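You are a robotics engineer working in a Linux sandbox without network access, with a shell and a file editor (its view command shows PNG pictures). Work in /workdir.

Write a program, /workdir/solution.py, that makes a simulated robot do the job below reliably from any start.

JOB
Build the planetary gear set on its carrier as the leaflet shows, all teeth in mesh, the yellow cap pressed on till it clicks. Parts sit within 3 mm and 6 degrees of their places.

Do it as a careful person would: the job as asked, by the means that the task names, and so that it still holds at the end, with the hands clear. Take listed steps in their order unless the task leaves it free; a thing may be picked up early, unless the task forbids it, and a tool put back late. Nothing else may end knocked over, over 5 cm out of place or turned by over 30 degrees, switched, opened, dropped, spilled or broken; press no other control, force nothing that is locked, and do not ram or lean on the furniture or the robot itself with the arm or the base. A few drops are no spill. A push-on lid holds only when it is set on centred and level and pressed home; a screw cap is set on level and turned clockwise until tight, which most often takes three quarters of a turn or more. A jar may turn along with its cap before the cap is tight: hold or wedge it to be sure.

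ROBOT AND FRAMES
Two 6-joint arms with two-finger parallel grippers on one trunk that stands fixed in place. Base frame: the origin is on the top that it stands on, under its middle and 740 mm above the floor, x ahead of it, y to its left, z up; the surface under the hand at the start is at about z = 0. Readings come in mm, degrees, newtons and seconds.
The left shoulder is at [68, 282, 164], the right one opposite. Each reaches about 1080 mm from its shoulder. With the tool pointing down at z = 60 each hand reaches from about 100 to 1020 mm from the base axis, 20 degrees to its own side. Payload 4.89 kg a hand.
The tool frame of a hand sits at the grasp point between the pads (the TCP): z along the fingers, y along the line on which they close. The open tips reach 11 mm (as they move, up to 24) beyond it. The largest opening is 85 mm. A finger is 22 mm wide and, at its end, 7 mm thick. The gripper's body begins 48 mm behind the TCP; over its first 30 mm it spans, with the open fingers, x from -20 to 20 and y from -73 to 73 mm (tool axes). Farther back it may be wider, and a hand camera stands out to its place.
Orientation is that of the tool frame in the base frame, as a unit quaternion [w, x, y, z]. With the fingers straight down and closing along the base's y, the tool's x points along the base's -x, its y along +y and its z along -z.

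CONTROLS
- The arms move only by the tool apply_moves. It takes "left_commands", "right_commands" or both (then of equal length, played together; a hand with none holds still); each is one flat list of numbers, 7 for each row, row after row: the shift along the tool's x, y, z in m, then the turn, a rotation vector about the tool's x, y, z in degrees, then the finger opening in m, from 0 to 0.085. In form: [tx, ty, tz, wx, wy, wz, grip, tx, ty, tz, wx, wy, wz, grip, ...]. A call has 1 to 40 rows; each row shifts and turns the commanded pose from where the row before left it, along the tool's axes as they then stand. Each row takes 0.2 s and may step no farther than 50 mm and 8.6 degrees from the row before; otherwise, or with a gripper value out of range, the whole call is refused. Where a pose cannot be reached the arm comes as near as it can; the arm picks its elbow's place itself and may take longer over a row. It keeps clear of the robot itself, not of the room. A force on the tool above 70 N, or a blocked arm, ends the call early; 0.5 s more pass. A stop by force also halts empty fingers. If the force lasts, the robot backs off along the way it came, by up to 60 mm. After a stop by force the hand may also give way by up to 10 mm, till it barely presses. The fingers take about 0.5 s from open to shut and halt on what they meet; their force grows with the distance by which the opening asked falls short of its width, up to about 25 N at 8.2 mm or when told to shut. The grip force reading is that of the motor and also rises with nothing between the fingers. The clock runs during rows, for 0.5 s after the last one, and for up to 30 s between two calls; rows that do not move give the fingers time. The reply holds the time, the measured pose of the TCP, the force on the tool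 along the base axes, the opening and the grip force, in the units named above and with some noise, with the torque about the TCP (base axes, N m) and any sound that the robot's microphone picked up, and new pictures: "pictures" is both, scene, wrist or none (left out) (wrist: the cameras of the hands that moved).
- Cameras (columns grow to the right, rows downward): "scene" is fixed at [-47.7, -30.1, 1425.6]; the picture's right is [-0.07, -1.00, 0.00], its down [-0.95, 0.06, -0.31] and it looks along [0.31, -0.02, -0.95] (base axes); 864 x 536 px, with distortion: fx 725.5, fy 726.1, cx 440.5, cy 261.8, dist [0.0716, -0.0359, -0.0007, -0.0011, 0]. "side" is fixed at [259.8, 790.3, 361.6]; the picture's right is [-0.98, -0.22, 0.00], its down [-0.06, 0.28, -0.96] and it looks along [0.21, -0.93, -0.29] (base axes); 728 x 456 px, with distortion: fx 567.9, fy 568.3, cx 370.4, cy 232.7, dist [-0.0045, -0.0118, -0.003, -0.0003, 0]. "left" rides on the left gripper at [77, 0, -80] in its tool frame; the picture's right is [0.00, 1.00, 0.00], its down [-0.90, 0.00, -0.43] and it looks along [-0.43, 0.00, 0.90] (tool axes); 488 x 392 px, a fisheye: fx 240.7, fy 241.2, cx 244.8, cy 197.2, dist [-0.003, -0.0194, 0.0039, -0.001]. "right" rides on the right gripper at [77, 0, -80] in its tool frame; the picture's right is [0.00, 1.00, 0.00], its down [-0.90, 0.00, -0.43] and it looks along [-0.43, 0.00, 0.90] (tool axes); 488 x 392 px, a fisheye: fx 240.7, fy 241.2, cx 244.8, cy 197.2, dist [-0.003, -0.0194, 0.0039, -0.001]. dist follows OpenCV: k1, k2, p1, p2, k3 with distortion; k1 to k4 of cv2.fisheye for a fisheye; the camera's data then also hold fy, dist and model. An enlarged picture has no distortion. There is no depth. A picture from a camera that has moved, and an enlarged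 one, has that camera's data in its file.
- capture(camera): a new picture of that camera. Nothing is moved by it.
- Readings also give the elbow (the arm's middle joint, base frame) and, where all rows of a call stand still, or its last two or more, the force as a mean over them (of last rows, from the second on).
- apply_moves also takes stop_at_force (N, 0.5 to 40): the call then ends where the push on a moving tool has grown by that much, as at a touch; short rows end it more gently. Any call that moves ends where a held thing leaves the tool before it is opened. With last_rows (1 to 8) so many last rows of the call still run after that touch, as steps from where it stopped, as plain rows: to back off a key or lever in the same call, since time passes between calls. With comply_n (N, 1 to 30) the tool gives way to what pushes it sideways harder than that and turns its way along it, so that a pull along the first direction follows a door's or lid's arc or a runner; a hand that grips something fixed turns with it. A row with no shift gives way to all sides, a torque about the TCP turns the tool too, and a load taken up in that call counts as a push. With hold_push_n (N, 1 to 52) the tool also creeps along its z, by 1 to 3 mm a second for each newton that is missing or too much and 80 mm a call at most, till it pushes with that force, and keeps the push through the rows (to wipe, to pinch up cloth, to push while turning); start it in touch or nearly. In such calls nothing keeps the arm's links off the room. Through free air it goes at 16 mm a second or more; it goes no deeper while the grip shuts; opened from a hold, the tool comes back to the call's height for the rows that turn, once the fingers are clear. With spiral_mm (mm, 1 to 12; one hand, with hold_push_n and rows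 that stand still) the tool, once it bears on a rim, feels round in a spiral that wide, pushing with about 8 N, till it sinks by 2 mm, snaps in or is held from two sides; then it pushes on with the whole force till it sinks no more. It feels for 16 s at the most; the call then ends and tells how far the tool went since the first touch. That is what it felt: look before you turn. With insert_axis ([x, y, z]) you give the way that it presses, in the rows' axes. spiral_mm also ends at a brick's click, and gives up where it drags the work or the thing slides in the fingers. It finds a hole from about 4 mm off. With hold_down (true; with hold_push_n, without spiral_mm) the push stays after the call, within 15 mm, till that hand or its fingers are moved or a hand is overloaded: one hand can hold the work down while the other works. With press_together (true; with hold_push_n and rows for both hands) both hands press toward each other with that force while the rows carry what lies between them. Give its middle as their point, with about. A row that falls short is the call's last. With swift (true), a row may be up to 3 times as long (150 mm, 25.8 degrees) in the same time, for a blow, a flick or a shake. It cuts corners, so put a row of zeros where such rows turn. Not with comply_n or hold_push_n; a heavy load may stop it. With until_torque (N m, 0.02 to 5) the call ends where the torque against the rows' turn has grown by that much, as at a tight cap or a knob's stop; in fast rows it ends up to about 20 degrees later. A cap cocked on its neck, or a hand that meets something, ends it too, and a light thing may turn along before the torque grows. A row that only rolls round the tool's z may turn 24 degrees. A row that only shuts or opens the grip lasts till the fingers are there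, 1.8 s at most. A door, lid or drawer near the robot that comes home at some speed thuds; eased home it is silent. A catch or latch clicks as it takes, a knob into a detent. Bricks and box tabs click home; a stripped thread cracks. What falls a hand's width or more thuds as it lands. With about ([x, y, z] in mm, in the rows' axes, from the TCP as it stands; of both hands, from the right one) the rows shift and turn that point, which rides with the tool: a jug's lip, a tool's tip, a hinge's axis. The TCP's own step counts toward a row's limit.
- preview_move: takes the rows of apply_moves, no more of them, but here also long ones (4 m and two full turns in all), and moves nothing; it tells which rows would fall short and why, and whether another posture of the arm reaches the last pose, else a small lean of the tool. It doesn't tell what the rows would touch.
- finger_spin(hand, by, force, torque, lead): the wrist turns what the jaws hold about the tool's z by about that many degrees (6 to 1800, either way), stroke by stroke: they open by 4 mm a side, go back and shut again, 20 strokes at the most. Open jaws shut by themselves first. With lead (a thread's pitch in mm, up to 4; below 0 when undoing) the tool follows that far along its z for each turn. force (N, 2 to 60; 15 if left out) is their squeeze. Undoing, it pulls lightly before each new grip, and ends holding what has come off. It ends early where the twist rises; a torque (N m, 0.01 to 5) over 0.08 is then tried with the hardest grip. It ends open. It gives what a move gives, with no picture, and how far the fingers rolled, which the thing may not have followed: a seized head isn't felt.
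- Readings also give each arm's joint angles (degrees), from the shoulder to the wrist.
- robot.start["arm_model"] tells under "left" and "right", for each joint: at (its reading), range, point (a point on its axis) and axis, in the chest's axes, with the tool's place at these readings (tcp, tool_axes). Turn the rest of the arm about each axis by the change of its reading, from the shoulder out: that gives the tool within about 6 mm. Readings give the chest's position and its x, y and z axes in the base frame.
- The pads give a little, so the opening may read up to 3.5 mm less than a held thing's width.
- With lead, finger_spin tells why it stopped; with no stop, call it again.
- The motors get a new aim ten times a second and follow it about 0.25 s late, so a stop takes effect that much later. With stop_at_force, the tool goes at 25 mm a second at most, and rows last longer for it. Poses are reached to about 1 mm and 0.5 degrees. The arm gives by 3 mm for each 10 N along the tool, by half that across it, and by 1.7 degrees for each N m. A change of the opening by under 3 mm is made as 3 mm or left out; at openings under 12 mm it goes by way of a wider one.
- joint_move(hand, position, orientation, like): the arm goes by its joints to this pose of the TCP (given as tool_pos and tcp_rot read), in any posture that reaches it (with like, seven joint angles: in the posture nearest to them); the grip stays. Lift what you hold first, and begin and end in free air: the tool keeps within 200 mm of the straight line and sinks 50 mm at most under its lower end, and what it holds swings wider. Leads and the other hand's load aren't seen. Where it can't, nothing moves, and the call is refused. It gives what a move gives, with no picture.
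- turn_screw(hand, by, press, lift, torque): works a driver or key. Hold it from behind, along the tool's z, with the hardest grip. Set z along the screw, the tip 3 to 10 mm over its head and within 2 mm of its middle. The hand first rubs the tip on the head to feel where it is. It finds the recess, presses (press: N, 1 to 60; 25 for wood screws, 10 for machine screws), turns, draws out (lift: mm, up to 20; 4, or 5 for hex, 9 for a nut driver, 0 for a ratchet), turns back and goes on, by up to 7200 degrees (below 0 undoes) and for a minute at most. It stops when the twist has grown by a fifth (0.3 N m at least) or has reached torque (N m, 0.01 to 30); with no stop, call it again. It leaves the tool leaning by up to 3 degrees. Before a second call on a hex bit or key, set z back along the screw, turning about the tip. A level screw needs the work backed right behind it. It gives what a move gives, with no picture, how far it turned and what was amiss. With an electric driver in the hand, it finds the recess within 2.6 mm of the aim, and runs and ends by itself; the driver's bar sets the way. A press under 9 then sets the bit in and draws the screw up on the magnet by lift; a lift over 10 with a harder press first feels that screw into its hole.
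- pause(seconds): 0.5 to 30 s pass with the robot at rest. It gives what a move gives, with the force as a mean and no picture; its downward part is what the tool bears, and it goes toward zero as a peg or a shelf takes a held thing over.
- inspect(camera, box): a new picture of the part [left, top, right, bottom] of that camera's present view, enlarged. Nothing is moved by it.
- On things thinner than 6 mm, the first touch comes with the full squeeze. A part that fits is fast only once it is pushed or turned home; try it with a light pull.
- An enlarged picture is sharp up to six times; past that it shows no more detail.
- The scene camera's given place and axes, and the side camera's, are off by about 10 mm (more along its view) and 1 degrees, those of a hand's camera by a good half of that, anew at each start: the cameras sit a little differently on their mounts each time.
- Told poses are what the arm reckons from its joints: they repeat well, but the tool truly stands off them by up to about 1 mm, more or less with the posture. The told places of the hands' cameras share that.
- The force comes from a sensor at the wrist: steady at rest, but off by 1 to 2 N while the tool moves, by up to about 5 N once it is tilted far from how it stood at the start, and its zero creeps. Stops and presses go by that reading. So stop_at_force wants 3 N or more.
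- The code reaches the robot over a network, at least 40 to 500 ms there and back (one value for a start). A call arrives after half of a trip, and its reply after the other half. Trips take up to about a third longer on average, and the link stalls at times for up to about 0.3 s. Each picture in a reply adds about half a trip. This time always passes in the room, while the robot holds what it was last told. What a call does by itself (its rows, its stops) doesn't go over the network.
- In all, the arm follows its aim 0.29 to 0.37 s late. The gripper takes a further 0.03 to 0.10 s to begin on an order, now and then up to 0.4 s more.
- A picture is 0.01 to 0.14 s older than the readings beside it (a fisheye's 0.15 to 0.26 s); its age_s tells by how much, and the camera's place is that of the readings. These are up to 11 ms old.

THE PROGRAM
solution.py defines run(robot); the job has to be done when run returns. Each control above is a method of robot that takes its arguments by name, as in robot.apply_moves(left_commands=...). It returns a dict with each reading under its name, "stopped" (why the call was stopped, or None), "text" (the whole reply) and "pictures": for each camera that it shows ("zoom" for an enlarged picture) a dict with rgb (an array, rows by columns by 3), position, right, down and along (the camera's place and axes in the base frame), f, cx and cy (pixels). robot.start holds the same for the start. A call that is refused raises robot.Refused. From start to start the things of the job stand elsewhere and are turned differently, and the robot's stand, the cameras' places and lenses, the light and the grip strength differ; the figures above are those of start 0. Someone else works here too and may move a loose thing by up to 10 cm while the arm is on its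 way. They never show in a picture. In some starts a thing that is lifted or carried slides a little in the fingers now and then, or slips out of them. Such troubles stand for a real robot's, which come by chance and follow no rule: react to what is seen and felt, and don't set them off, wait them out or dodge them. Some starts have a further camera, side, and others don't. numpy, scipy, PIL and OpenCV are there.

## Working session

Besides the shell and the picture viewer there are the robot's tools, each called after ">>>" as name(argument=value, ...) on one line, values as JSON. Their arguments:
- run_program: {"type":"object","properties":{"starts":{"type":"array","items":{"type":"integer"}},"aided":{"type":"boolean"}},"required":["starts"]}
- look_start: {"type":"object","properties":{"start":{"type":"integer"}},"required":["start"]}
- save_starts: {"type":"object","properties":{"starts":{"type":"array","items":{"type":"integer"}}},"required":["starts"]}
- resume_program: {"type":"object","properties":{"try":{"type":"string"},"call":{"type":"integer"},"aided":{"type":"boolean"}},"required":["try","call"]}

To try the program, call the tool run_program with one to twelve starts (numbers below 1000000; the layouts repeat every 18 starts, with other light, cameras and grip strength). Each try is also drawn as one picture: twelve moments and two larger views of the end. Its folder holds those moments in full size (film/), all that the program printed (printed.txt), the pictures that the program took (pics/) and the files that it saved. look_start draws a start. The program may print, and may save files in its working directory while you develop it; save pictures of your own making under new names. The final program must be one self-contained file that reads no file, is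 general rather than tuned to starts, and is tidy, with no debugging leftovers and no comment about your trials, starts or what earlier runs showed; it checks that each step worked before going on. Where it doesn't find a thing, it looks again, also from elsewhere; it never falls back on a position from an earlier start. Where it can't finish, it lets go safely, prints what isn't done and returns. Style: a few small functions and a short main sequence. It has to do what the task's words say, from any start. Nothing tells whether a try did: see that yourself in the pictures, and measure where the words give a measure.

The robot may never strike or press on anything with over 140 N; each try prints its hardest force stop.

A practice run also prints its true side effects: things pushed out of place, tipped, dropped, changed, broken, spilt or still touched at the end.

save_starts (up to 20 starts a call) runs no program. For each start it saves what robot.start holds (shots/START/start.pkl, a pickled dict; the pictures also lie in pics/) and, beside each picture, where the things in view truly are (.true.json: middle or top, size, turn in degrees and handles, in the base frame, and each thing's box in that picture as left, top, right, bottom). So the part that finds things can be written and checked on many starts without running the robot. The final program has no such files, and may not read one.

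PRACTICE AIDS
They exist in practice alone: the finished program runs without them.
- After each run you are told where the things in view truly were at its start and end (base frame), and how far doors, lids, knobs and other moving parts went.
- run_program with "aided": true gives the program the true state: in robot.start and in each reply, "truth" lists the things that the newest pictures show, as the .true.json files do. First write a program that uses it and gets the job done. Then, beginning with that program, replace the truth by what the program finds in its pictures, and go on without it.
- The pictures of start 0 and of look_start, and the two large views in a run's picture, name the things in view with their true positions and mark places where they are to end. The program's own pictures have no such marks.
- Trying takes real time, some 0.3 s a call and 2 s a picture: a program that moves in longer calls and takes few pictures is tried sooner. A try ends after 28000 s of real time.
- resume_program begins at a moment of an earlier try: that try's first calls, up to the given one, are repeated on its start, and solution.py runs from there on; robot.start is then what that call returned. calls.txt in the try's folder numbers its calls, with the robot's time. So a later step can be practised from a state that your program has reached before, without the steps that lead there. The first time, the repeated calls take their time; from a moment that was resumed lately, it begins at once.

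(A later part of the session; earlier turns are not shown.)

View /workdir/v/a.png

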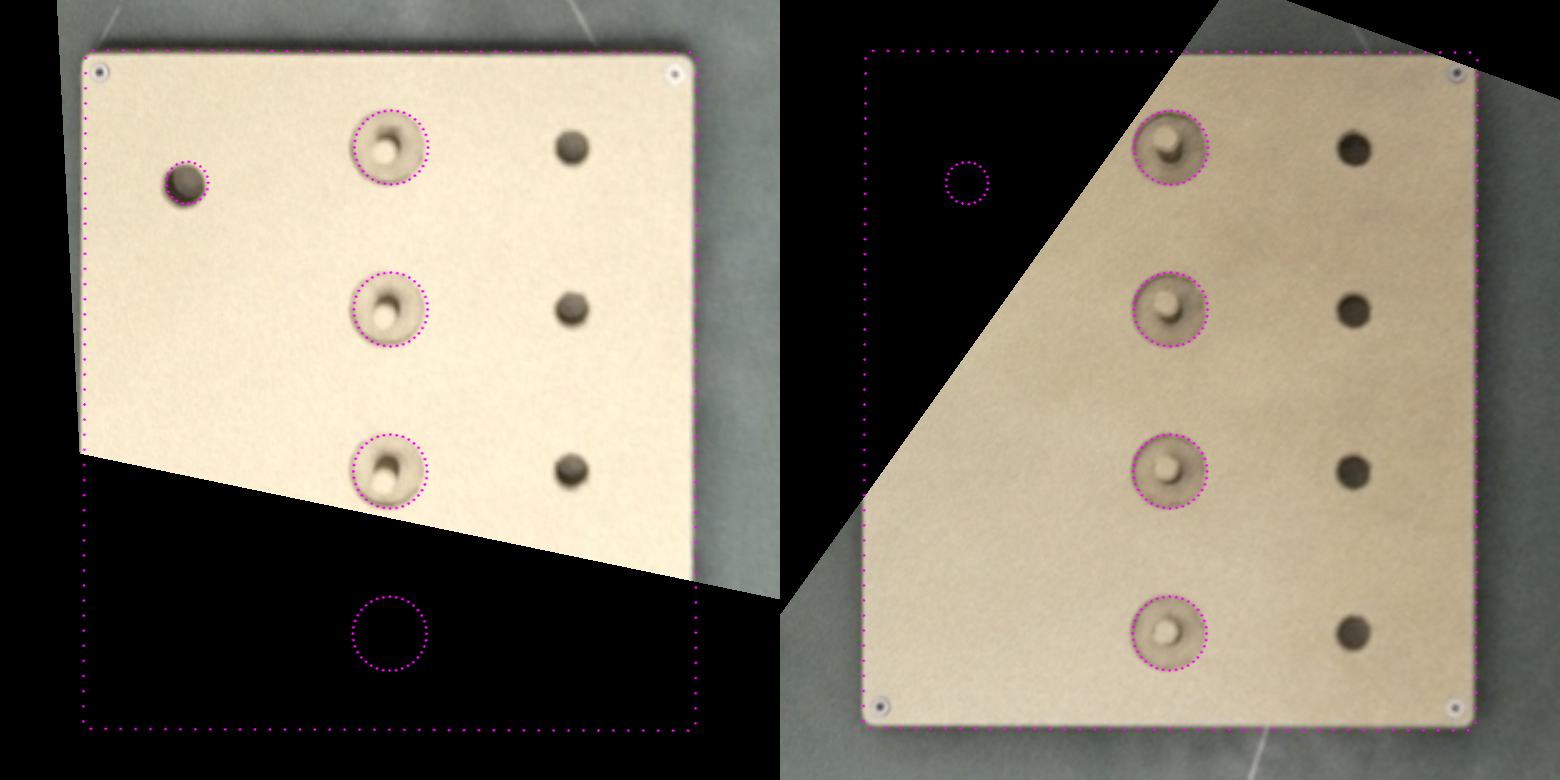

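```bash
cd /workdir && ls && wc -l src/* dev/* && cat mk.sh && cat src/a_geometry* src/b_shapes*
```

```text
__pycache__
dev
mk.sh
mont.py
pics
runs
shots
solution.py
src
start0
tr.py
v
    65 src/a_geometry.py
   150 src/b_shapes.py
   266 src/c_vision.py
   159 src/d_arm.py
    72 src/e_plan.py
   194 src/f_cell.py
   342 src/g_task.py
     0 dev/ax_bearing.pkl
     0 dev/ax_bush.pkl
     0 dev/ax_cap.pkl
     0 dev/ax_pin.pkl
     0 dev/ax_planet.pkl
     0 dev/ax_sun.pkl
     0 dev/d0_left.pkl
     1 dev/d0_right.pkl
     0 dev/d_left.pkl
     0 dev/d_right.pkl
    30 dev/e1.py
    33 dev/e2.py
    30 dev/e3.py
    28 dev/e4.py
    22 dev/e5.py
     4 dev/ed.py
    53 dev/head.py
    48 dev/lib0.py
    61 dev/lib1.py
    36 dev/m1.py
    29 dev/m2.py
    37 dev/m3.py
    32 dev/m4.py
    16 dev/m5.py
    24 dev/o.py
    19 dev/o1.py
    10 dev/o2.py
    16 dev/o3.py
    34 dev/o4.py
     7 dev/o5.py
     3 dev/rep.sh
    17 dev/t.py
    17 dev/t1.py
    14 dev/t2.py
    24 dev/t3.py
    19 dev/t4.py
    36 dev/vis0.py
   114 dev/x1.py
   125 dev/x2.py
  2187 total
#!/bin/bash
# dev build: mk.sh extra files...
cd /workdir; cat src/[a-z]_*.py dev/head.py "$@" > solution.py; python3 -m py_compile solution.py
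"""Builds the planetary gear set of the leaflet on its carrier.

Every part is found by fitting a model of its edges to the pictures, is measured again in the
fingers, lowered into its place by feel and then checked. Lengths are in mm, angles in degrees,
and a pose is a 4 x 4 matrix in the base frame.
"""
import heapq
import itertools
import re
from functools import cached_property

import cv2
import numpy as np
from numpy.linalg import inv, norm
from scipy.optimize import least_squares
from scipy.spatial.transform import Rotation

X, Y, Z = np.eye(3)


# ---------------------------------------------------------------- poses

def shift(x=0.0, y=0.0, z=0.0):
    pose = np.eye(4)
    pose[:3, 3] = x, y, z
    return pose


def turn(axis, degrees=1.0):
    pose = np.eye(4)
    pose[:3, :3] = Rotation.from_rotvec(np.multiply(axis, degrees), degrees=True).as_matrix()
    return pose


def carry(pose, points):
    return points @ pose[:3, :3].T + pose[:3, 3]


def spin_of(pose):
    return Rotation.from_matrix(pose[:3, :3]).as_rotvec(degrees=True)


def tilt_of(pose):
    return np.degrees(np.arccos(np.clip(pose[2, 2], -1, 1)))


def bearing_of(vector):
    return np.degrees(np.arctan2(vector[1], vector[0]))


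def wrap(angle, period=360.0):
    return (angle + period / 2) % period - period / 2


def nudge(pose, step):
    """The pose, shifted by step[:3] and turned about its own origin by step[3:] (outer axes)."""
    return shift(*pose[:3, 3] + step[:3]) @ turn(step[3:]) @ shift(*-pose[:3, 3]) @ pose


def upright(pose):
    """The pose with its tilt taken out."""
    axis = np.cross(pose[:3, 2], Z)
    return nudge(pose, np.r_[0, 0, 0, axis / (norm(axis) + 1e-12) * tilt_of(pose)])


# ---------------------------------------------------------------- models of the things

SIGHT_STEPS = np.geomspace(0.7, 90, 22)
ORANGE, YELLOW, RED, BLUE = (15, 58), (44, 68), (-22, 14), (200, 235)


def circle(r, z, x=0.0, y=0.0):
    """Edge points of a circle, as rows of place and direction."""
    a = np.linspace(0, 2 * np.pi, int(np.clip(3 * r, 20, 96)), endpoint=False)
    return np.c_[x + r * np.cos(a), y + r * np.sin(a), z + 0 * a, -np.sin(a), np.cos(a), 0 * a]


def line(*corners, step=2.5):
    """Edge points along straight lines from corner to corner."""
    rows = []
    for a, b in zip(np.array(corners[:-1], float), np.array(corners[1:], float)):
        count = max(1, round(norm(b - a) / step))
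        points = a + np.outer(np.arange(count) + 0.5, (b - a) / count)
        rows.append(np.hstack([points, 0 * points + (b - a) / norm(b - a)]))
    return np.vstack(rows)


def around(count, *edges):
    """The edges, repeated evenly round the z axis."""
    rows = np.vstack(edges)
    turns = [turn(Z, 360 * k / count) for k in range(count)]
    return np.vstack([np.c_[carry(t, rows[:, :3]), carry(t, rows[:, 3:])] for t in turns])


def ridges(count, root, tip, z):
    """Both edges of the ridge on each tooth of a gear; one tooth lies on x."""
    return around(count, *[line((root, 0.6 * s, z), (tip, 0.25 * s, z), step=1.3) for s in (-1, 1)])


def grid(corner, one, other, step):
    """Points all over the parallelogram that two sides span from a corner."""
    a, b = (np.linspace(0, 1, int(norm(side) / step) + 2) for side in (one, other))
    return (corner + a[:, None, None] * one + b[:, None] * other).reshape(-1, 3)


class Shape:
    """A thing in its own frame, with z along its axis and the origin in its foot.

    drums: (bore radius, outer radius, from z, to z) of the round bodies that it consists of
    edges: what a camera sees of it, besides the drums' outlines and the ridges on its teeth
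    body: further points of its surface
    hue, paint: the range of its colour, and points at which that shows
    grips: (width, from z, to z, distance from the axis) of the stretches by which it may be taken
    rests: (tilt, height of the origin) of the ways in which it can lie on a flat top
    period: the turn about its axis after which it looks the same, None for a round thing
    """

    def __init__(self, name, drums, edges, teeth=None, body=(), hue=None, paint=None, grips=(), rests=(), period=None):
        self.name, self.drums, self.edges, self.teeth = name, drums, np.vstack(edges), teeth
        self.hue, self.paint, self.grips, self.rests, self.period = hue, paint, grips, [(0, 0), *rests], period
        walls = [circle(r, z) for _, r, low, high in drums for z in np.linspace(low, high, int((high - low) / 4) + 2)]
        self.skin = np.vstack([rows[:, :3] for rows in (self.edges, teeth, *walls, *body) if rows is not None])
        self.height = self.edges[:, 2].max()
        self.middle = Z * self.height / 2
        self.size = norm((self.skin if drums else self.edges[:, :3]) - self.middle, axis=1).max()

    def seen_from(self, eye, teeth):
        """The edge points that an eye at this place in the thing's frame can see."""
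        rows = [self.edges] + ([self.teeth] if teeth and self.teeth is not None else [])
        for _, r, low, high in self.drums:
            if norm(eye[:2]) > max(2 * r, abs(eye[2]) / 4) and high - low > 4:
                for side in (-1, 1):
                    a = np.arctan2(eye[1], eye[0]) + side * np.arccos(r / norm(eye[:2]))
                    rows.append(line(*[(r * np.cos(a), r * np.sin(a), z) for z in (low, high)]))
        rows = np.vstack(rows)
        return rows[~self.hides(rows[:, :3], eye)]

    def hides(self, points, eye):
        """Which of the points lie behind the thing's body."""
        rays = (eye - points) / norm(eye - points, axis=1, keepdims=True)
        x, y, z = points.T[:, None] + rays.T[:, None] * SIGHT_STEPS[:, None]
        r, hidden = np.sqrt(x * x + y * y), np.zeros(z.shape, bool)
        for bore, outer, low, high in self.drums:
            hidden |= (r > 1.02 * bore) & (r < outer - 0.15) & (z > low + 0.1) & (z < high - 0.1)
        return hidden.any(axis=0)


PITCH = 40
PIN_HOLES = [(62, y) for y in (-81, -27, 27, 81)]
SLOPE = np.array([0.53, 0, 0.85])
HALF_ARM = [(17.5, 15, 6), (44, 12.6, 6), (49.5, 10, 6), (52, 4.5, 6)]

CARRIER = Shape('carrier', [(7.25, 57.1, 30, 34), (0, 68, 6, 30)],
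                [circle(7.25, 34), circle(57.1, 34), circle(67.2, 30),
                 around(4, circle(6.15, 34, PITCH), circle(4.7, 6.7, 63, 63), line((70, -66, 6), (70, 66, 6), step=8))],
                body=[grid((-70, -70, 6), 140 * X, 140 * Y, 6), *[circle(r, 34) for r in range(12, 57, 6)]],
                hue=BLUE, paint=around(4, line((54, 66, 6), (66, 54, 6))), period=90)
BOARD = Shape('board', [],
              [line((102, 113, 12), (-102, 113, 12), (-102, -113, 12), (102, -113, 12), (102, 113, 12), step=5),
               circle(7, 12, -68, 69), *[circle(12.3, 12, 0, y) for _, y in PIN_HOLES]],
              body=[grid((-102, -113, 12), 204 * X, 226 * Y, 4), *[circle(4, 21, 0, y) for _, y in PIN_HOLES]])
LEAFLET = Shape('leaflet', [], [line(210 * Y + 60 * SLOPE, 210 * Y, -210 * Y, -210 * Y + 60 * SLOPE, step=3)],
                body=[grid(-215 * Y, 430 * Y, 305 * SLOPE, 9), grid(-215 * Y + 305 * SLOPE, 430 * Y, 100 * X, 18),
                      *[grid(215 * s * Y, 305 * SLOPE, 120 * X, 15) for s in (-1, 1)]])
PIN = Shape('pin', [(0, 5, 1.3, 44.7)], [circle(3.7, 46), circle(5, 44.7), circle(3.7, 0), circle(5, 1.3)],
            grips=[(10, 22, 45, 0)], rests=[(90, 5)])
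BUSH = Shape('bush', [(5.3, 11, 0, 3), (5.3, 7.6, 3, 23.6)],
             [circle(5.3, 24.5), circle(6.7, 24.5), circle(7.6, 23.6), circle(11, 3), circle(11, 0), circle(5.6, 0)],
             hue=ORANGE, paint=np.vstack([circle(9.3, 1.5), circle(6.5, 22)]),
             grips=[(15.2, 4, 23.6, 0)], rests=[(99, 10.9), (180, 24.5)])
RING = Shape('ring gear', [(63.1, 68.2, 0, 17)], [circle(68.2, 17), circle(63.1, 17), circle(68.2, 0)],
             teeth=ridges(48, 62.6, 58.4, 17), body=[circle(58, 8)], grips=[(10.5, 4.5, 17, 63)], period=7.5)
PLANET = Shape('planet gear', [(7.85, 16.8, 0, 14), (7.85, 13, 14, 21)],
               [circle(9, 22), circle(7.85, 21), circle(12.5, 22), circle(13, 14), circle(16.8, 14),
                circle(16.8, 0), circle(9, 0)], teeth=ridges(16, 17.3, 21.9, 14), body=[circle(22, 2), circle(22, 8)],
               grips=[(26, 14, 21.5, 0)], rests=[(180, 22), (90, 22)], period=22.5)
SUN = Shape('sun gear', [(0, 6, 0, 13), (0, 16.8, 13, 27), (0, 11, 27, 34), (0, 8.3, 34, 57), (0, 7, 57, 71)],
            [circle(7, 71), circle(11, 34), circle(11, 27), circle(16.8, 27), circle(16.8, 13), circle(6, 0.5)],
            teeth=ridges(16, 17.3, 21.9, 27), body=[circle(22, 15), circle(22, 21)],
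            grips=[(16.6, 38, 57, 0)], rests=[(109, 29.6)], period=22.5)
PLATE = Shape('carrier plate', [],
              [circle(9.9, 6), around(4, circle(6.4, 6, PITCH), line(*HALF_ARM, *[(x, -y, z) for x, y, z in HALF_ARM[::-1]]))],
              body=[around(4, line((0, 0, 0), (50, 0, 0)))], hue=BLUE, paint=around(4, line((13, 0, 6), (31, 0, 6))),
              grips=[(59.5, 0, 6, 0)], rests=[(0, 10)], period=90)
BEARING = Shape('bearing', [(8.5, 17.5, 0.6, 9.4)],
                [circle(9.1, 10), circle(16.8, 10), circle(10.9, 9.8), circle(15.1, 9.8), circle(17.5, 0.6)],
                hue=RED, paint=circle(13, 9.8), grips=[(35, 0, 10, 0)])
CAP = Shape('cap', [(0, 10.1, 0, 16.1)], [circle(9, 17), circle(10.1, 16.1), circle(10.1, 0)],
            hue=YELLOW, paint=circle(2.5, 15), grips=[(20.2, 2, 16, 0)], rests=[(90, 10.1), (180, 17)])

# The leaflet's steps: the part, its place on the carrier, and how high over that it first meets the others.
ON_PINS = [(PITCH, 0), (0, PITCH), (-PITCH, 0), (0, -PITCH)]
STEPS = [*[(PIN, shift(x, y, 23), 11) for x, y in ON_PINS], *[(BUSH, shift(x, y, 34), 35) for x, y in ON_PINS],
         (RING, shift(z=30), 8), *[(PLANET, shift(x, y, 37), 32) for x, y in ON_PINS], (SUN, shift(z=24), 14),
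         (PLATE, shift(z=59), 37), (BEARING, shift(z=65), 31), (CAP, shift(z=82.5), 14)]


class Thing:
    """A thing of the job, where it was last seen, and the score that it takes to recognise it there."""

    def __init__(self, shape, pose, least=0.5):
        self.shape, self.pose, self.least = shape, pose, least

    @property
    def middle(self):
        return carry(self.pose, self.shape.middle)

    @property
    def skin(self):
        return carry(self.pose, self.shape.skin)

    def hides(self, points, eye):
        return self.shape.hides(carry(inv(self.pose), points), carry(inv(self.pose), eye))
```

```bash
cd /workdir && cat src/c_vision*
```

```text
# ---------------------------------------------------------------- pictures

NARROW, WIDE = (1.5, 1, 0.6, 0.4, 0.4), (3, 2, 1.5, 1, 0.6, 0.4, 0.4)


class View:
    """A picture without distortion, the pose of the camera that took it, and what may screen things in it."""

    def __init__(self, rgb, pose, f, centre, screens=()):
        self.rgb, self.pose, self.f, self.centre, self.screens = rgb, pose, f, np.array(centre, float), screens

    @property
    def eye(self):
        return self.pose[:3, 3]

    @cached_property
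    def tone(self):
        return cv2.GaussianBlur(16 * np.sqrt(self.rgb.astype(np.float32) + 4), (0, 0), 0.8)

    @cached_property
    def flow(self):
        """The direction of the edges as a doubled angle: of length 1 on an edge, 0 off it."""
        dx, dy = (cv2.Scharr(self.tone, -1, k, 1 - k, scale=1 / 32) for k in (1, 0))
        tensor = np.dstack([(dx * dx - dy * dy).sum(2), (2 * dx * dy).sum(2), (dx * dx + dy * dy).sum(2)])
        tensor = cv2.GaussianBlur(tensor, (0, 0), 0.7)
        return tensor[..., :2] / (tensor[..., 2:] + 40)

    def project(self, points):
        local = (points - self.eye) @ self.pose[:3, :3]
        return self.centre + self.f * local[..., :2] / np.maximum(local[..., 2:], 1)

    def scale(self, point):
        """Pixels per mm at a point."""
        return self.f / ((point - self.eye) @ self.pose[:3, 2])

    def ground(self, pixels, z):
        rays = np.insert((pixels - self.centre) / self.f, 2, 1, axis=-1) @ self.pose[:3, :3].T
        return self.eye + rays * (z - self.eye[2]) / np.minimum(rays[..., 2:], -0.05)

    def shows(self, pixels):
        return ((pixels > 2) & (pixels < np.array(self.rgb.shape[1::-1]) - 3)).all(axis=-1)

    def overhead(self, place, reach, scale):
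        """The square round a place as a camera looking straight down from the same spot would show it."""
        size = int(2 * reach * scale)
        flat = View(None, shift(*self.eye) @ turn(X, 180), scale * (self.eye[2] - place[2]), (0, 0), self.screens)
        flat.centre = size / 2 - flat.project(place)
        pixels = self.project(flat.ground(np.mgrid[:size, :size].T, place[2])).astype(np.float32)
        excess = self.f / norm(place - self.eye) / scale
        rgb = cv2.GaussianBlur(self.rgb, (0, 0), 0.4 * excess) if excess > 1.3 else self.rgb
        flat.rgb = cv2.remap(rgb, pixels, None, cv2.INTER_LINEAR, borderMode=cv2.BORDER_REPLICATE)
        outside = ~self.shows(pixels)
        flat.flow[outside], flat.rgb[outside] = 0, 0
        return flat

    def outline(self, shape, pose, teeth=False):
        """The visible edge points of a thing at a pose: in its own frame, as pixels, and their normals."""
        rows = shape.seen_from(carry(inv(pose), self.eye), teeth)
        for screen in self.screens:
            hidden = screen.hides(carry(pose, rows[:, :3]), self.eye)
            rows = rows[~hidden] if (~hidden).sum() > 20 else rows
        return (rows[:, :3], *self.trace(rows, pose))

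    def trace(self, rows, pose):
        pixels = self.project(carry(pose, rows[:, :3]))
        along = self.project(carry(pose, rows[:, :3] + 0.1 * rows[:, 3:])) - pixels
        return pixels, along[:, ::-1] * (-1, 1) / (norm(along, axis=1, keepdims=True) + 1e-9)

    def agreement(self, pixels, normals):
        """For each edge point, how well the picture's edges there run the same way, from -1 to 1."""
        flow = cv2.remap(self.flow, pixels[None].astype(np.float32), None, cv2.INTER_LINEAR)[0]
        return (flow * doubled(normals)).sum(axis=1)

    def nearest_edges(self, pixels, normals, reach):
        """The picture's edge across from each point, within reach pixels, and whether there is one."""
        steps = np.arange(-reach - 1, reach + 1.1, 0.5)
        probes = (pixels[:, None] + steps[:, None] * normals[:, None]).astype(np.float32)
        tones = cv2.remap(self.tone, probes, None, cv2.INTER_CUBIC, borderMode=cv2.BORDER_REPLICATE)
        slope = norm(tones[:, 2:] - tones[:, :-2], axis=2)
        before, here, after, steps = slope[:, :-2], slope[:, 1:-1], slope[:, 2:], steps[2:-2]
        peak = (((here >= after) & (here > before)) * np.minimum(here, 20) * np.exp(-1.4 * (steps / reach) ** 2)).argmax(1)
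        before, here, after = (v[np.arange(len(peak)), peak] for v in (before, here, after))
        offset = steps[peak] + np.clip(0.25 * (before - after) / np.minimum(before - 2 * here + after, -1e-6), -0.5, 0.5)
        edges = pixels + offset[:, None] * normals
        return edges, self.shows(pixels) & (here >= np.maximum(before, after)) & (self.agreement(edges, normals) > 0.2)


def camera_pose(picture):
    pose = shift(*picture['position'])
    pose[:3, :3] = Rotation.from_matrix(np.transpose([picture[k] for k in ('right', 'down', 'along')])).as_matrix()
    return pose


def enlarge(robot, camera, box, mount, screens):
    picture = robot.inspect(camera=camera, box=[int(v) for v in box])['pictures']['zoom']
    return View(picture['rgb'], camera_pose(picture) @ mount, picture['f'], (picture['cx'], picture['cy']), screens)


def tinted(rgb, hue):
    h, s, v = cv2.split(cv2.cvtColor(rgb.astype(np.float32), cv2.COLOR_RGB2HSV))
    return (((h - hue[0]) % 360 < hue[1] - hue[0]) & (s > 0.4) & (v > 40)).astype(np.float32)


def doubled(normals):
    return np.c_[normals[:, 0] ** 2 - normals[:, 1] ** 2, 2 * normals[:, 0] * normals[:, 1]]


def prevailing(normals):
    """Which edge points run in the prevailing direction rather than across it."""
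    return doubled(normals) @ doubled(normals).mean(axis=0) > 0


def balanced(along, across, share):
    """A score from what the edges of both directions add to it; both have to be there, so that a scratch won't do."""
    return (along + across + np.minimum(along / (share + 1e-3), across / (1 - share + 1e-3))).astype(np.float32) / 2


def slide(view, shape, pose, reach):
    """Slides the thing's outline over the picture by up to reach; gives the best score and its pose."""
    scale = view.scale(carry(pose, shape.middle))
    _, pixels, normals = view.outline(shape, pose, teeth=scale > 1)
    margin, cells = int(reach * scale), np.round(pixels).astype(int)
    corner, size = cells.min(axis=0), np.ptp(cells, axis=0) + 1
    templates, along = np.zeros((2, size[1], size[0], 2), np.float32), prevailing(normals)
    np.add.at(templates, (1 - along, *(cells - corner).T[::-1]), doubled(normals) / len(cells))
    window = cv2.warpAffine(view.flow, np.c_[np.eye(2), margin - corner], tuple(size + 2 * margin), flags=cv2.INTER_NEAREST)
    peak = cv2.minMaxLoc(balanced(*[cv2.matchTemplate(window, t, cv2.TM_CCORR) for t in templates], along.mean()))
    return peak[1], shift(*view.pose[:3, :2] @ (np.array(peak[3]) - margin) / scale) @ pose


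def phase(views, shape, pose):
    """The pose of a gear, turned about its axis till the ridges of its teeth lie on those in the pictures."""
    poses = [pose @ turn(Z, shape.period * k / 30) for k in range(-15, 15)]
    return max(poses, key=lambda p: sum(v.agreement(*v.trace(shape.teeth, p)).sum() for v in views))


def fit(views, shape, pose, freedom, reaches):
    """Draws the thing's edges onto those in the pictures; gives a score from 0 to 1 and the pose.

    freedom is how far the pose may be off: three shifts, then three turns, along the outer axes.
    """
    total, probe = np.zeros(6), 0.01
    for count, reach in enumerate(reaches):
        teeth = shape.teeth is not None and count > 1
        if teeth and count == 2:
            pose = phase(views, shape, pose)
        slopes, errors = [np.diag(1 / np.array(freedom, float))], [-total / freedom]
        for view in views:
            points, pixels, normals = view.outline(shape, pose, teeth)
            scale = view.f / norm(pose[:3, 3] - view.eye)
            span = max(reach * scale, 1.2)
            edges, found = view.nearest_edges(pixels, normals, span)
            error = ((edges - pixels) * normals).sum(axis=1)
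            weight = found / np.sqrt(1 + (3 * error / span) ** 2) / (0.5 * scale)
            moved = [view.project(carry(nudge(pose, probe * step), points)) - pixels for step in np.eye(6)]
            slopes.append((np.array(moved) * normals).sum(axis=2).T / probe * weight[:, None])
            errors.append(error * weight)
        step = np.linalg.lstsq(np.vstack(slopes), np.concatenate(errors), rcond=None)[0]
        pose, total = nudge(pose, step), total + step
    return np.mean([support(view, shape, pose) for view in views]), pose


def support(view, shape, pose):
    """How well a picture bears out a pose, from 0 to 1."""
    _, pixels, normals = view.outline(shape, pose, teeth=True)
    agreement, along = view.agreement(pixels, normals) / len(pixels), prevailing(normals)
    return balanced(agreement[along].sum(), agreement[~along].sum(), along.mean())


def postures(shape, place, rests):
    """The poses in which a thing could rest with its middle over a place on a flat top."""
    for tilt, height in rests:
        if shape in (BOARD, LEAFLET):
            yaws = np.arange(-20, 21, 1.25)
        elif tilt % 180:
            yaws = np.arange(0, 180 if shape is PIN else 360, 12)
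        else:
            yaws = np.arange(0, shape.period, min(shape.period / 3, 4)) if shape.period else [0]
        for yaw in yaws:
            pose = turn(Z, yaw) @ turn(Y, tilt)
            yield shift(*place[:2] - carry(pose, shape.middle)[:2], place[2] + height) @ pose


def tint(view, shape, pose):
    """How much of the thing's colour there is where it would show, from 0 to 1."""
    if not shape.hue:
        return 1.0
    pixels = view.project(carry(pose, shape.paint[:, :3])).astype(np.float32)
    return min(1.0, 2 * tinted(cv2.remap(view.rgb, pixels[None], None, cv2.INTER_LINEAR), shape.hue).mean())


def spots(flat, shape):
    """The pixels of an overhead picture round which its colour or its edges hint at this kind of thing."""
    if shape.size > 60:
        return np.array(list(itertools.product((0.3, 0.7), repeat=2))) * len(flat.rgb)
    width = 0.45 * min(shape.size, 50 if shape.hue else 22) * flat.f / flat.eye[2]
    cue = cv2.GaussianBlur(tinted(flat.rgb, shape.hue) if shape.hue else norm(flat.flow, axis=2), (0, 0), width)
    if not shape.hue:
        cue -= 0.8 * norm(cv2.GaussianBlur(flat.flow, (0, 0), width), axis=2)
    peaks = (cue == cv2.dilate(cue, np.ones((int(2 * width), int(2 * width))))) & (cue > 0.04)
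    return np.argwhere(peaks)[:, ::-1]


def best(results):
    return max(results, key=lambda result: result[0])


def guess(flat, shape, poses, reach):
    """The best of some poses, each slid over an overhead picture: its score and where it came to lie."""
    _, pose = best(slide(flat, shape, pose, reach) for pose in poses)
    score, pose = slide(flat, shape, pose, 5 + reach / 10)
    return score * tint(flat, shape, pose), pose


def sightings(view, shape, rests, levels):
    """(score, shape, pose) of all that resembles a thing in a picture; levels(place) tells what it could rest on."""
    corners = view.ground(np.array([(0, 0), (0, 1), (1, 0), (1, 1)]) * view.rgb.shape[1::-1], 0)
    reach = min(np.ptp(corners, axis=0).max() / 2, 330)
    flat = view.overhead((corners.min(axis=0) + corners.max(axis=0)) / 2, reach, np.clip(50 / shape.size, 0.35, 1.4))
    for pixel in spots(flat, shape):
        for level in levels(flat.ground(pixel, shape.height / 2)):
            place = flat.ground(pixel, level + shape.height / 2) - Z * shape.height / 2
            score, pose = guess(flat, shape, postures(shape, place, rests), reach / 2 if shape.size > 60 else 20)
            yield score, shape, pose


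def refind(views, shape, pose, reach, freedom):
    """Score and pose of a thing that lies as thought, but up to reach aside and at any turn about its axis."""
    flat = views[0].overhead(carry(pose, shape.middle), shape.size + reach + 10, np.clip(70 / shape.size, 1.1, 2))
    yaws = np.arange(-0.5, 0.5, min(1 / 3, 3 / shape.period)) * shape.period if shape.period else [0]
    _, pose = guess(flat, shape, [pose @ turn(Z, yaw) for yaw in yaws], reach)
    score, pose = fit(views, shape, pose, freedom, WIDE if shape.size > 60 else NARROW)
    return score * max(tint(view, shape, pose) for view in views), pose


def crossing(eyes, points):
    """The place nearest to the lines from each eye through its point, and how far it is from them."""
    rays = [(point - eye) / norm(point - eye) for eye, point in zip(eyes, points)]
    across = [np.eye(3) - np.outer(ray, ray) for ray in rays]
    place = np.linalg.solve(sum(across) + 1e-6 * np.eye(3), sum(a @ p for a, p in zip(across, points)) + 1e-6 * points[0])
    return place, max(norm(a @ (place - p)) for a, p in zip(across, points))


def any_way(views, shape, place, levels):
    """(score, pose) of the likeliest ways in which a thing lies or leans near a place, from two pictures."""
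    flats = [view.overhead(place, shape.size + 45, np.clip(60 / shape.size, 0.8, 1.6)) for view in views]

    def triangulate(pose, reach):
        scores, poses = zip(*[slide(flat, shape, pose, reach) for flat in flats])
        middle, miss = crossing([view.eye for view in views], [carry(p, shape.middle) for p in poses])
        pose = shift(*np.clip(middle - carry(pose, shape.middle), -40, 40)) @ pose
        depth = max(0, -carry(pose, shape.skin)[:, 2].min() - 2)
        return np.mean(scores) * tint(flats[0], shape, pose) - 0.03 * (miss + depth), pose

    found = []
    for tilt in np.arange(0, 181 if shape in (BUSH, PLANET, SUN, CAP) else 91 if shape in (PIN, BEARING) else 37, 12):
        for yaw in np.linspace(0, 360, int(30 * np.sin(np.radians(tilt))) + 1, endpoint=False):
            for roll in range(0, 90, 8) if shape is PLATE else (0,):
                pose = turn(Z, yaw) @ turn(Y, tilt) @ turn(Z, roll) @ shift(*-shape.middle)
                lowest = carry(pose, shape.skin)[:, 2].min()
                found += [triangulate(shift(*place[:2], level - lowest) @ pose, 30) for level in levels]
    found = [triangulate(pose, 6) for _, pose in heapq.nlargest(30, found, key=lambda f: f[0])]
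    found = [fit(views, shape, pose, (5, 5, 5, 10, 10, 10), WIDE) for _, pose in heapq.nlargest(10, found, key=lambda f: f[0])]
    return [(score * max(tint(view, shape, pose) for view in views), pose) for score, pose in found]
```

```bash
cd /workdir && cat src/d_arm* src/e_plan*
```

```text
# ---------------------------------------------------------------- the arms

DOWN = turn(Y, 180)
GAP = 4.0


class Trouble(Exception):
    """A step did not come out as it should."""


def tip_length(opening):
    """How far the fingertips reach beyond the tool's origin."""
    return np.interp(opening, [20, 25, 35, 45, 55, 70, 85], [24, 23.6, 22.7, 21.4, 19.8, 15.9, 10.7])


class Gripper:
    """The hand at a pose as a set of boxes, with the fingers anywhere between two openings."""

    def __init__(self, pose, shut, opened=0.0, load=None):
        tip, inner, outer = tip_length(shut), shut / 2, max(shut, opened) / 2
        finger = [(11, outer + 8, tip - 8, tip), (11, outer + 14, tip - 37, tip - 8),
                  (18, outer + 32, tip - 55, tip - 37), (20, 73, -85, tip - 55)]
        boxes = [((-x, s * inner, back), (x, s * y, front)) for x, y, back, front in finger for s in (-1, 1)]
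        boxes += [((-20, -45, -85), (20, 45, -48)), ((-60, -45, -150), (45, 45, -78)),
                  ((45, -22, -125), (102, 22, -70)), ((-60, -60, -300), (60, 60, -150))]
        if load is not None:
            boxes.append((load.min(axis=0), load.max(axis=0)))
        boxes = np.array(boxes, float)
        self.pose, self.centres, self.halves = pose, boxes.mean(axis=1), abs(boxes[:, 1] - boxes[:, 0]) / 2

    def lowest(self, first=0):
        return (carry(self.pose, self.centres)[:, 2] - self.halves @ abs(self.pose[2, :3]))[first:].min()

    def room(self, points, ahead=0.8, most=20.0):
        """The gap across the tool to the nearest of the points that lie level with a box or just ahead of it."""
        local = carry(inv(self.pose), points)
        local = local[(abs(local[:, :2]) < 160).all(axis=1) & (local[:, 2] < (self.centres + self.halves)[:, 2].max() + ahead)]
        gaps = abs(local[:, None] - self.centres) - self.halves
        return norm(np.maximum(gaps[gaps[..., 2] < ahead][:, :2], 0), axis=1).min(initial=most)

    def hides(self, points, eye):
        """Which of the points lie behind a finger, or next to its outline, as seen from the eye."""
        start, rays = carry(inv(self.pose), eye), (points - eye) @ self.pose[:3, :3] + 1e-9
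        ends = [(self.centres[:6] + s * (self.halves[:6] + 0.6) - start) / rays[:, None] for s in (-1, 1)]
        enter, leave = np.minimum(*ends).max(axis=2), np.maximum(*ends).min(axis=2)
        return ((enter < leave) & (enter < 1.03)).any(axis=1)


class Arm:
    """One arm with its gripper and its camera."""

    def __init__(self, robot, side):
        self.robot, self.side = robot, side
        self.clicked = False
        self.note(robot.start)
        self.aim, self.grip = self.pose, 85.0
        self.base = np.array(robot.start['arm_model'][side]['point'][0][:2]) + robot.start['chest position'][:2]
        self.lens = robot.start['pictures'][side]
        self.camera, self.mount = inv(self.pose) @ camera_pose(self.lens), np.eye(4)
        self.rest = shift(self.base[0] + 400, self.base[1], 340) @ DOWN

    def note(self, reply):
        self.reply, self.opening = reply, reply[self.side + '_opening']
        self.force = np.array(reply[self.side + '_wrist_force'], float)  #dev
        self.clicked |= bool(re.search('heard.*(click|snap)', reply['text']))
        self.pose = shift(*reply[self.side + '_tool_pos'])
        self.pose[:3, :3] = Rotation.from_quat(np.roll(reply[self.side + '_tcp_rot'], -1)).as_matrix()

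    def rows(self, poses):
        steps = [inv(a) @ b for a, b in zip([self.aim, *poses], poses)]
        return {self.side + '_commands': [float(v) for s in steps for v in (*s[:3, 3] / 1000, *spin_of(s), self.grip / 1000)]}

    def reaches(self, *poses):
        text = self.robot.preview_move(**self.rows(poses))['text']
        log('   preview', text) if 'short' in text else None  #dev
        return 'short' not in text

    def move(self, *goals, step=40.0, still=1, **options):
        """Goes straight from goal to goal; tells whether it got there without being stopped."""
        poses = [self.aim]
        for goal in goals:
            start, way, spin = poses[-1], goal[:3, 3] - poses[-1][:3, 3], spin_of(goal @ inv(poses[-1]))
            count = int(max(norm(way) / step, norm(spin) / 8)) + 1
            poses += [nudge(start, np.r_[way, spin] * (k + 1) / count) for k in range(count)]
        poses = poses[1:] + poses[-1:] * still
        for k in range(0, len(poses), 40):
            begin, batch = self.aim, poses[k:k + 40]
            self.note(self.robot.apply_moves(**self.rows(batch), **options))
            self.aim = batch[-1]
            miss = np.r_[self.pose[:3, 3] - self.aim[:3, 3], spin_of(self.pose @ inv(self.aim))]
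            log('   %s t%.0f' % (self.side[0], self.reply['time_s']), self.pose[:3, 3], 'miss', miss, 'F', self.force, 'M', self.reply[self.side + '_moment'], 'open', self.opening, self.reply[self.side + '_gripper_force'], self.reply['stopped'] or '', odd(self.reply))  #dev
            if self.reply['stopped'] or norm(miss) > 4:
                self.aim = self.pose
                return False
        return True

    def settle(self):
        """In free air, lets the reckoned aim follow where the hand really is."""
        self.aim = nudge(self.aim, 0.5 * np.r_[self.pose[:3, 3] - self.aim[:3, 3], spin_of(self.pose @ inv(self.aim))])

        self.grip = float(np.clip(opening, 0, 85))
        self.move(still=4)

    def look(self, place, radius, screens=()):
        """An enlarged picture of what lies within a radius of a place."""
        x, y, z = carry(inv(self.pose @ self.camera @ self.mount), place)
        height, width = self.lens['rgb'].shape[:2]
        half = min(self.lens['f'] * np.arctan(radius / norm([x, y, z])), 150)
        middle = self.lens['f'] * np.arctan2(np.hypot(x, y), z) * np.array([x, y]) / (np.hypot(x, y) + 1e-9)
        middle = np.clip(middle + (self.lens['cx'], self.lens['cy']), half, (width - 1 - half, height - 1 - half))
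        return enlarge(self.robot, self.side, (*middle - half, *middle + half), self.mount,
                       [Gripper(self.pose, self.opening), *screens])

    def heading(self, pose):
        """How far the hand is turned about the vertical from facing away from the arm's base."""
        return wrap(bearing_of(upright(pose @ DOWN)[:3, 0]) - bearing_of(pose[:2, 3] - self.base))

    def facing(self, place, heading):
        """The pose at a place with the fingers straight down and this heading."""
        return shift(*place) @ turn(Z, heading + bearing_of(place[:2] - self.base)) @ DOWN

    def viewpoint(self, pose, place, distance, aside=0.0):
        """The tool pose, turned like this one, at which the camera has a place this far ahead along the tool."""
        pose = shift(*place - pose[:3, 3]) @ pose
        return pose @ shift(*aside * X - self.camera[:3, 3] - distance * Z)

    def can_take(self, pose):
        """Whether the wrist keeps well within its range, and far enough from the base, at this pose."""
        wrist = norm(carry(pose, -242 * Z)[:2] - self.base)
        return 225 < wrist < 800 and abs(self.heading(pose)) < 135

    def route(self, goal, height):
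        """Poses that lead from the aim up to a height, across round the arm's base, and to just over the goal."""
        ends = [shift(z=max(0, height - pose[2, 3])) @ pose for pose in (self.aim, goal)]
        headings = [self.heading(pose) for pose in ends]
        leans = [spin_of(inv(self.facing(pose[:3, 3], h)) @ pose) for pose, h in zip(ends, headings)]
        nearest = min(260, *[norm(pose[:2, 3] - self.base) for pose in ends])
        way = ends[1][:3, 3] - ends[0][:3, 3]
        count = int(max(norm(way) / 36, (abs(headings[1] - headings[0]) + norm(leans[1] - leans[0])) / 7)) + 2
        poses = []
        for t in np.linspace(0, 1, count):
            place = ends[0][:3, 3] + t * way
            place[:2] = self.base + (place[:2] - self.base) * max(1, nearest / norm(place[:2] - self.base))
            poses.append(self.facing(place, np.interp(t, (0, 1), headings)) @ turn(leans[0] + t * (leans[1] - leans[0])))
        return poses

    def travel(self, goal, obstacles, load=None):
        """Goes to the goal on the lowest way that clears the obstacles."""
        for height in np.arange(max(self.aim[2, 3], goal[2, 3]), 430, 20):
            poses = self.route(goal, height)
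            hands = [Gripper(pose, min(self.grip, self.opening), max(self.grip, self.opening), load) for pose in poses]
            if all(hand.room(obstacles, ahead=10) > 6 and hand.lowest() > 15 for hand in hands):
                break
        if not self.move(*poses, goal, still=2):
            raise Trouble(f'the {self.side} hand was held up on its way')
        self.settle()


# ---------------------------------------------------------------- choosing how to hold a part

def cheapest(options, surcharge):
    """Goes through (cost, option) pairs by rising total cost; the surcharge is only reckoned when it matters."""
    heap = [(cost, k, False, option) for k, (cost, option) in enumerate(options)]
    heapq.heapify(heap)
    while heap:
        cost, k, final, option = heapq.heappop(heap)
        if final:
            yield cost, option
        elif np.isfinite(extra := surcharge(option)):
            heapq.heappush(heap, (cost + extra, k, True, option))


def crowding(tool, width, obstacles, floor=0.0):
    """A cost that grows as the open fingers get near to something, and is infinite where they would touch it."""
    hand = Gripper(tool, width, width + 2 * GAP)
    if hand.lowest() < floor + 0.9 or Gripper(tool, width).lowest(first=4) < floor + 6:
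        return np.inf
    room = hand.room(obstacles, most=10)
    return 6 * (1 - room / 10) ** 2 if room > 1 else np.inf


def pad_settings(shape, lean):
    """(cost, width, tool pose in the part's frame) of the ways to put the pads on a part with this lean of the tool."""
    sine = np.sin(np.radians(lean))
    for width, low, high, offset in shape.grips:
        for across in (0, -4, 4, -7, 7) if lean else (0,):
            for z in np.arange(low + 1 + 11 * abs(sine) + across * sine, high - 3.9, 2.5):
                overlap = min(high - z, (11 - across * np.sign(lean)) / (abs(sine) + 1e-6))
                yield (abs(across) / 7 + 12 / overlap, width,
                       shift(0, offset, z) @ DOWN @ turn(Y, lean) @ shift(-across, 0, -tip_length(width)))


def releases(arm, hold, width, targets, obstacles):
    """(cost, tool pose) of the ways to set a part, held at a pose in the tool, to one of its targets; the best first."""
    local = carry(inv(targets[0]), obstacles)
    obstacles = obstacles[(norm(local[:, :2], axis=1) > width / 2 + 1) & (norm(local, axis=1) < 400)]
    tools = [tool for tool in targets @ inv(hold) if tilt_of(tool) > 120 and arm.can_take(tool)]
    options = [((arm.heading(tool) / 90) ** 2 + (180 - tilt_of(tool)) / 16, tool) for tool in tools]
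    return cheapest(options, lambda tool: crowding(tool, width, obstacles))


def grasps(arms, part, targets, obstacles):
    """(arm, width, tool pose) of the ways to take a part so that it can go to one of its targets; the best first."""
    shape, floor = part.shape, part.skin[:, 2].min()
    sides = {PLATE: np.arange(45, 360, 90), RING: np.arange(0, 360, 15)}.get(shape)
    leans = range(-72, 73, 8) if sides is None else (0,)
    settings = {lean: list(pad_settings(shape, lean)) for lean in leans}
    options = []
    for pose in [part.pose] + [part.pose @ shift(z=shape.height) @ turn(X, 180)] * (shape is PIN):
        for side, lean in itertools.product(np.arange(0, 360, 10) + bearing_of(pose[2, :2]) if sides is None else sides, leans):
            turned = pose @ turn(Z, side)
            slant = tilt_of(turned @ turn(Y, lean))
            for arm in arms if slant < 60 and settings[lean] else ():
                rough = turned @ settings[lean][0][2]
                if arm.can_take(rough):
                    cost = abs(lean) / 16 + slant / 16 + (arm.heading(rough) / 90) ** 2 + norm(pose[:2, 3] - arm.base) / 100
                    options += [(cost + extra, (arm, width, turned @ tool, pose, (arm, lean, k)))
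                                for k, (extra, width, tool) in enumerate(settings[lean])]
    near, at_target = obstacles[norm(obstacles[:, :2] - part.pose[:2, 3], axis=1) < 400], {}

    def surcharge(option):
        arm, width, tool, pose, setting = option
        cost = crowding(tool, width, near, floor) if at_target.get(setting) != np.inf else np.inf
        if np.isfinite(cost) and setting not in at_target:
            at_target[setting] = next(releases(arm, inv(tool) @ pose, width, targets, obstacles), (np.inf,))[0]
        return cost + at_target.get(setting, 0)

    return (option[:4] for _, option in cheapest(options, surcharge))
```

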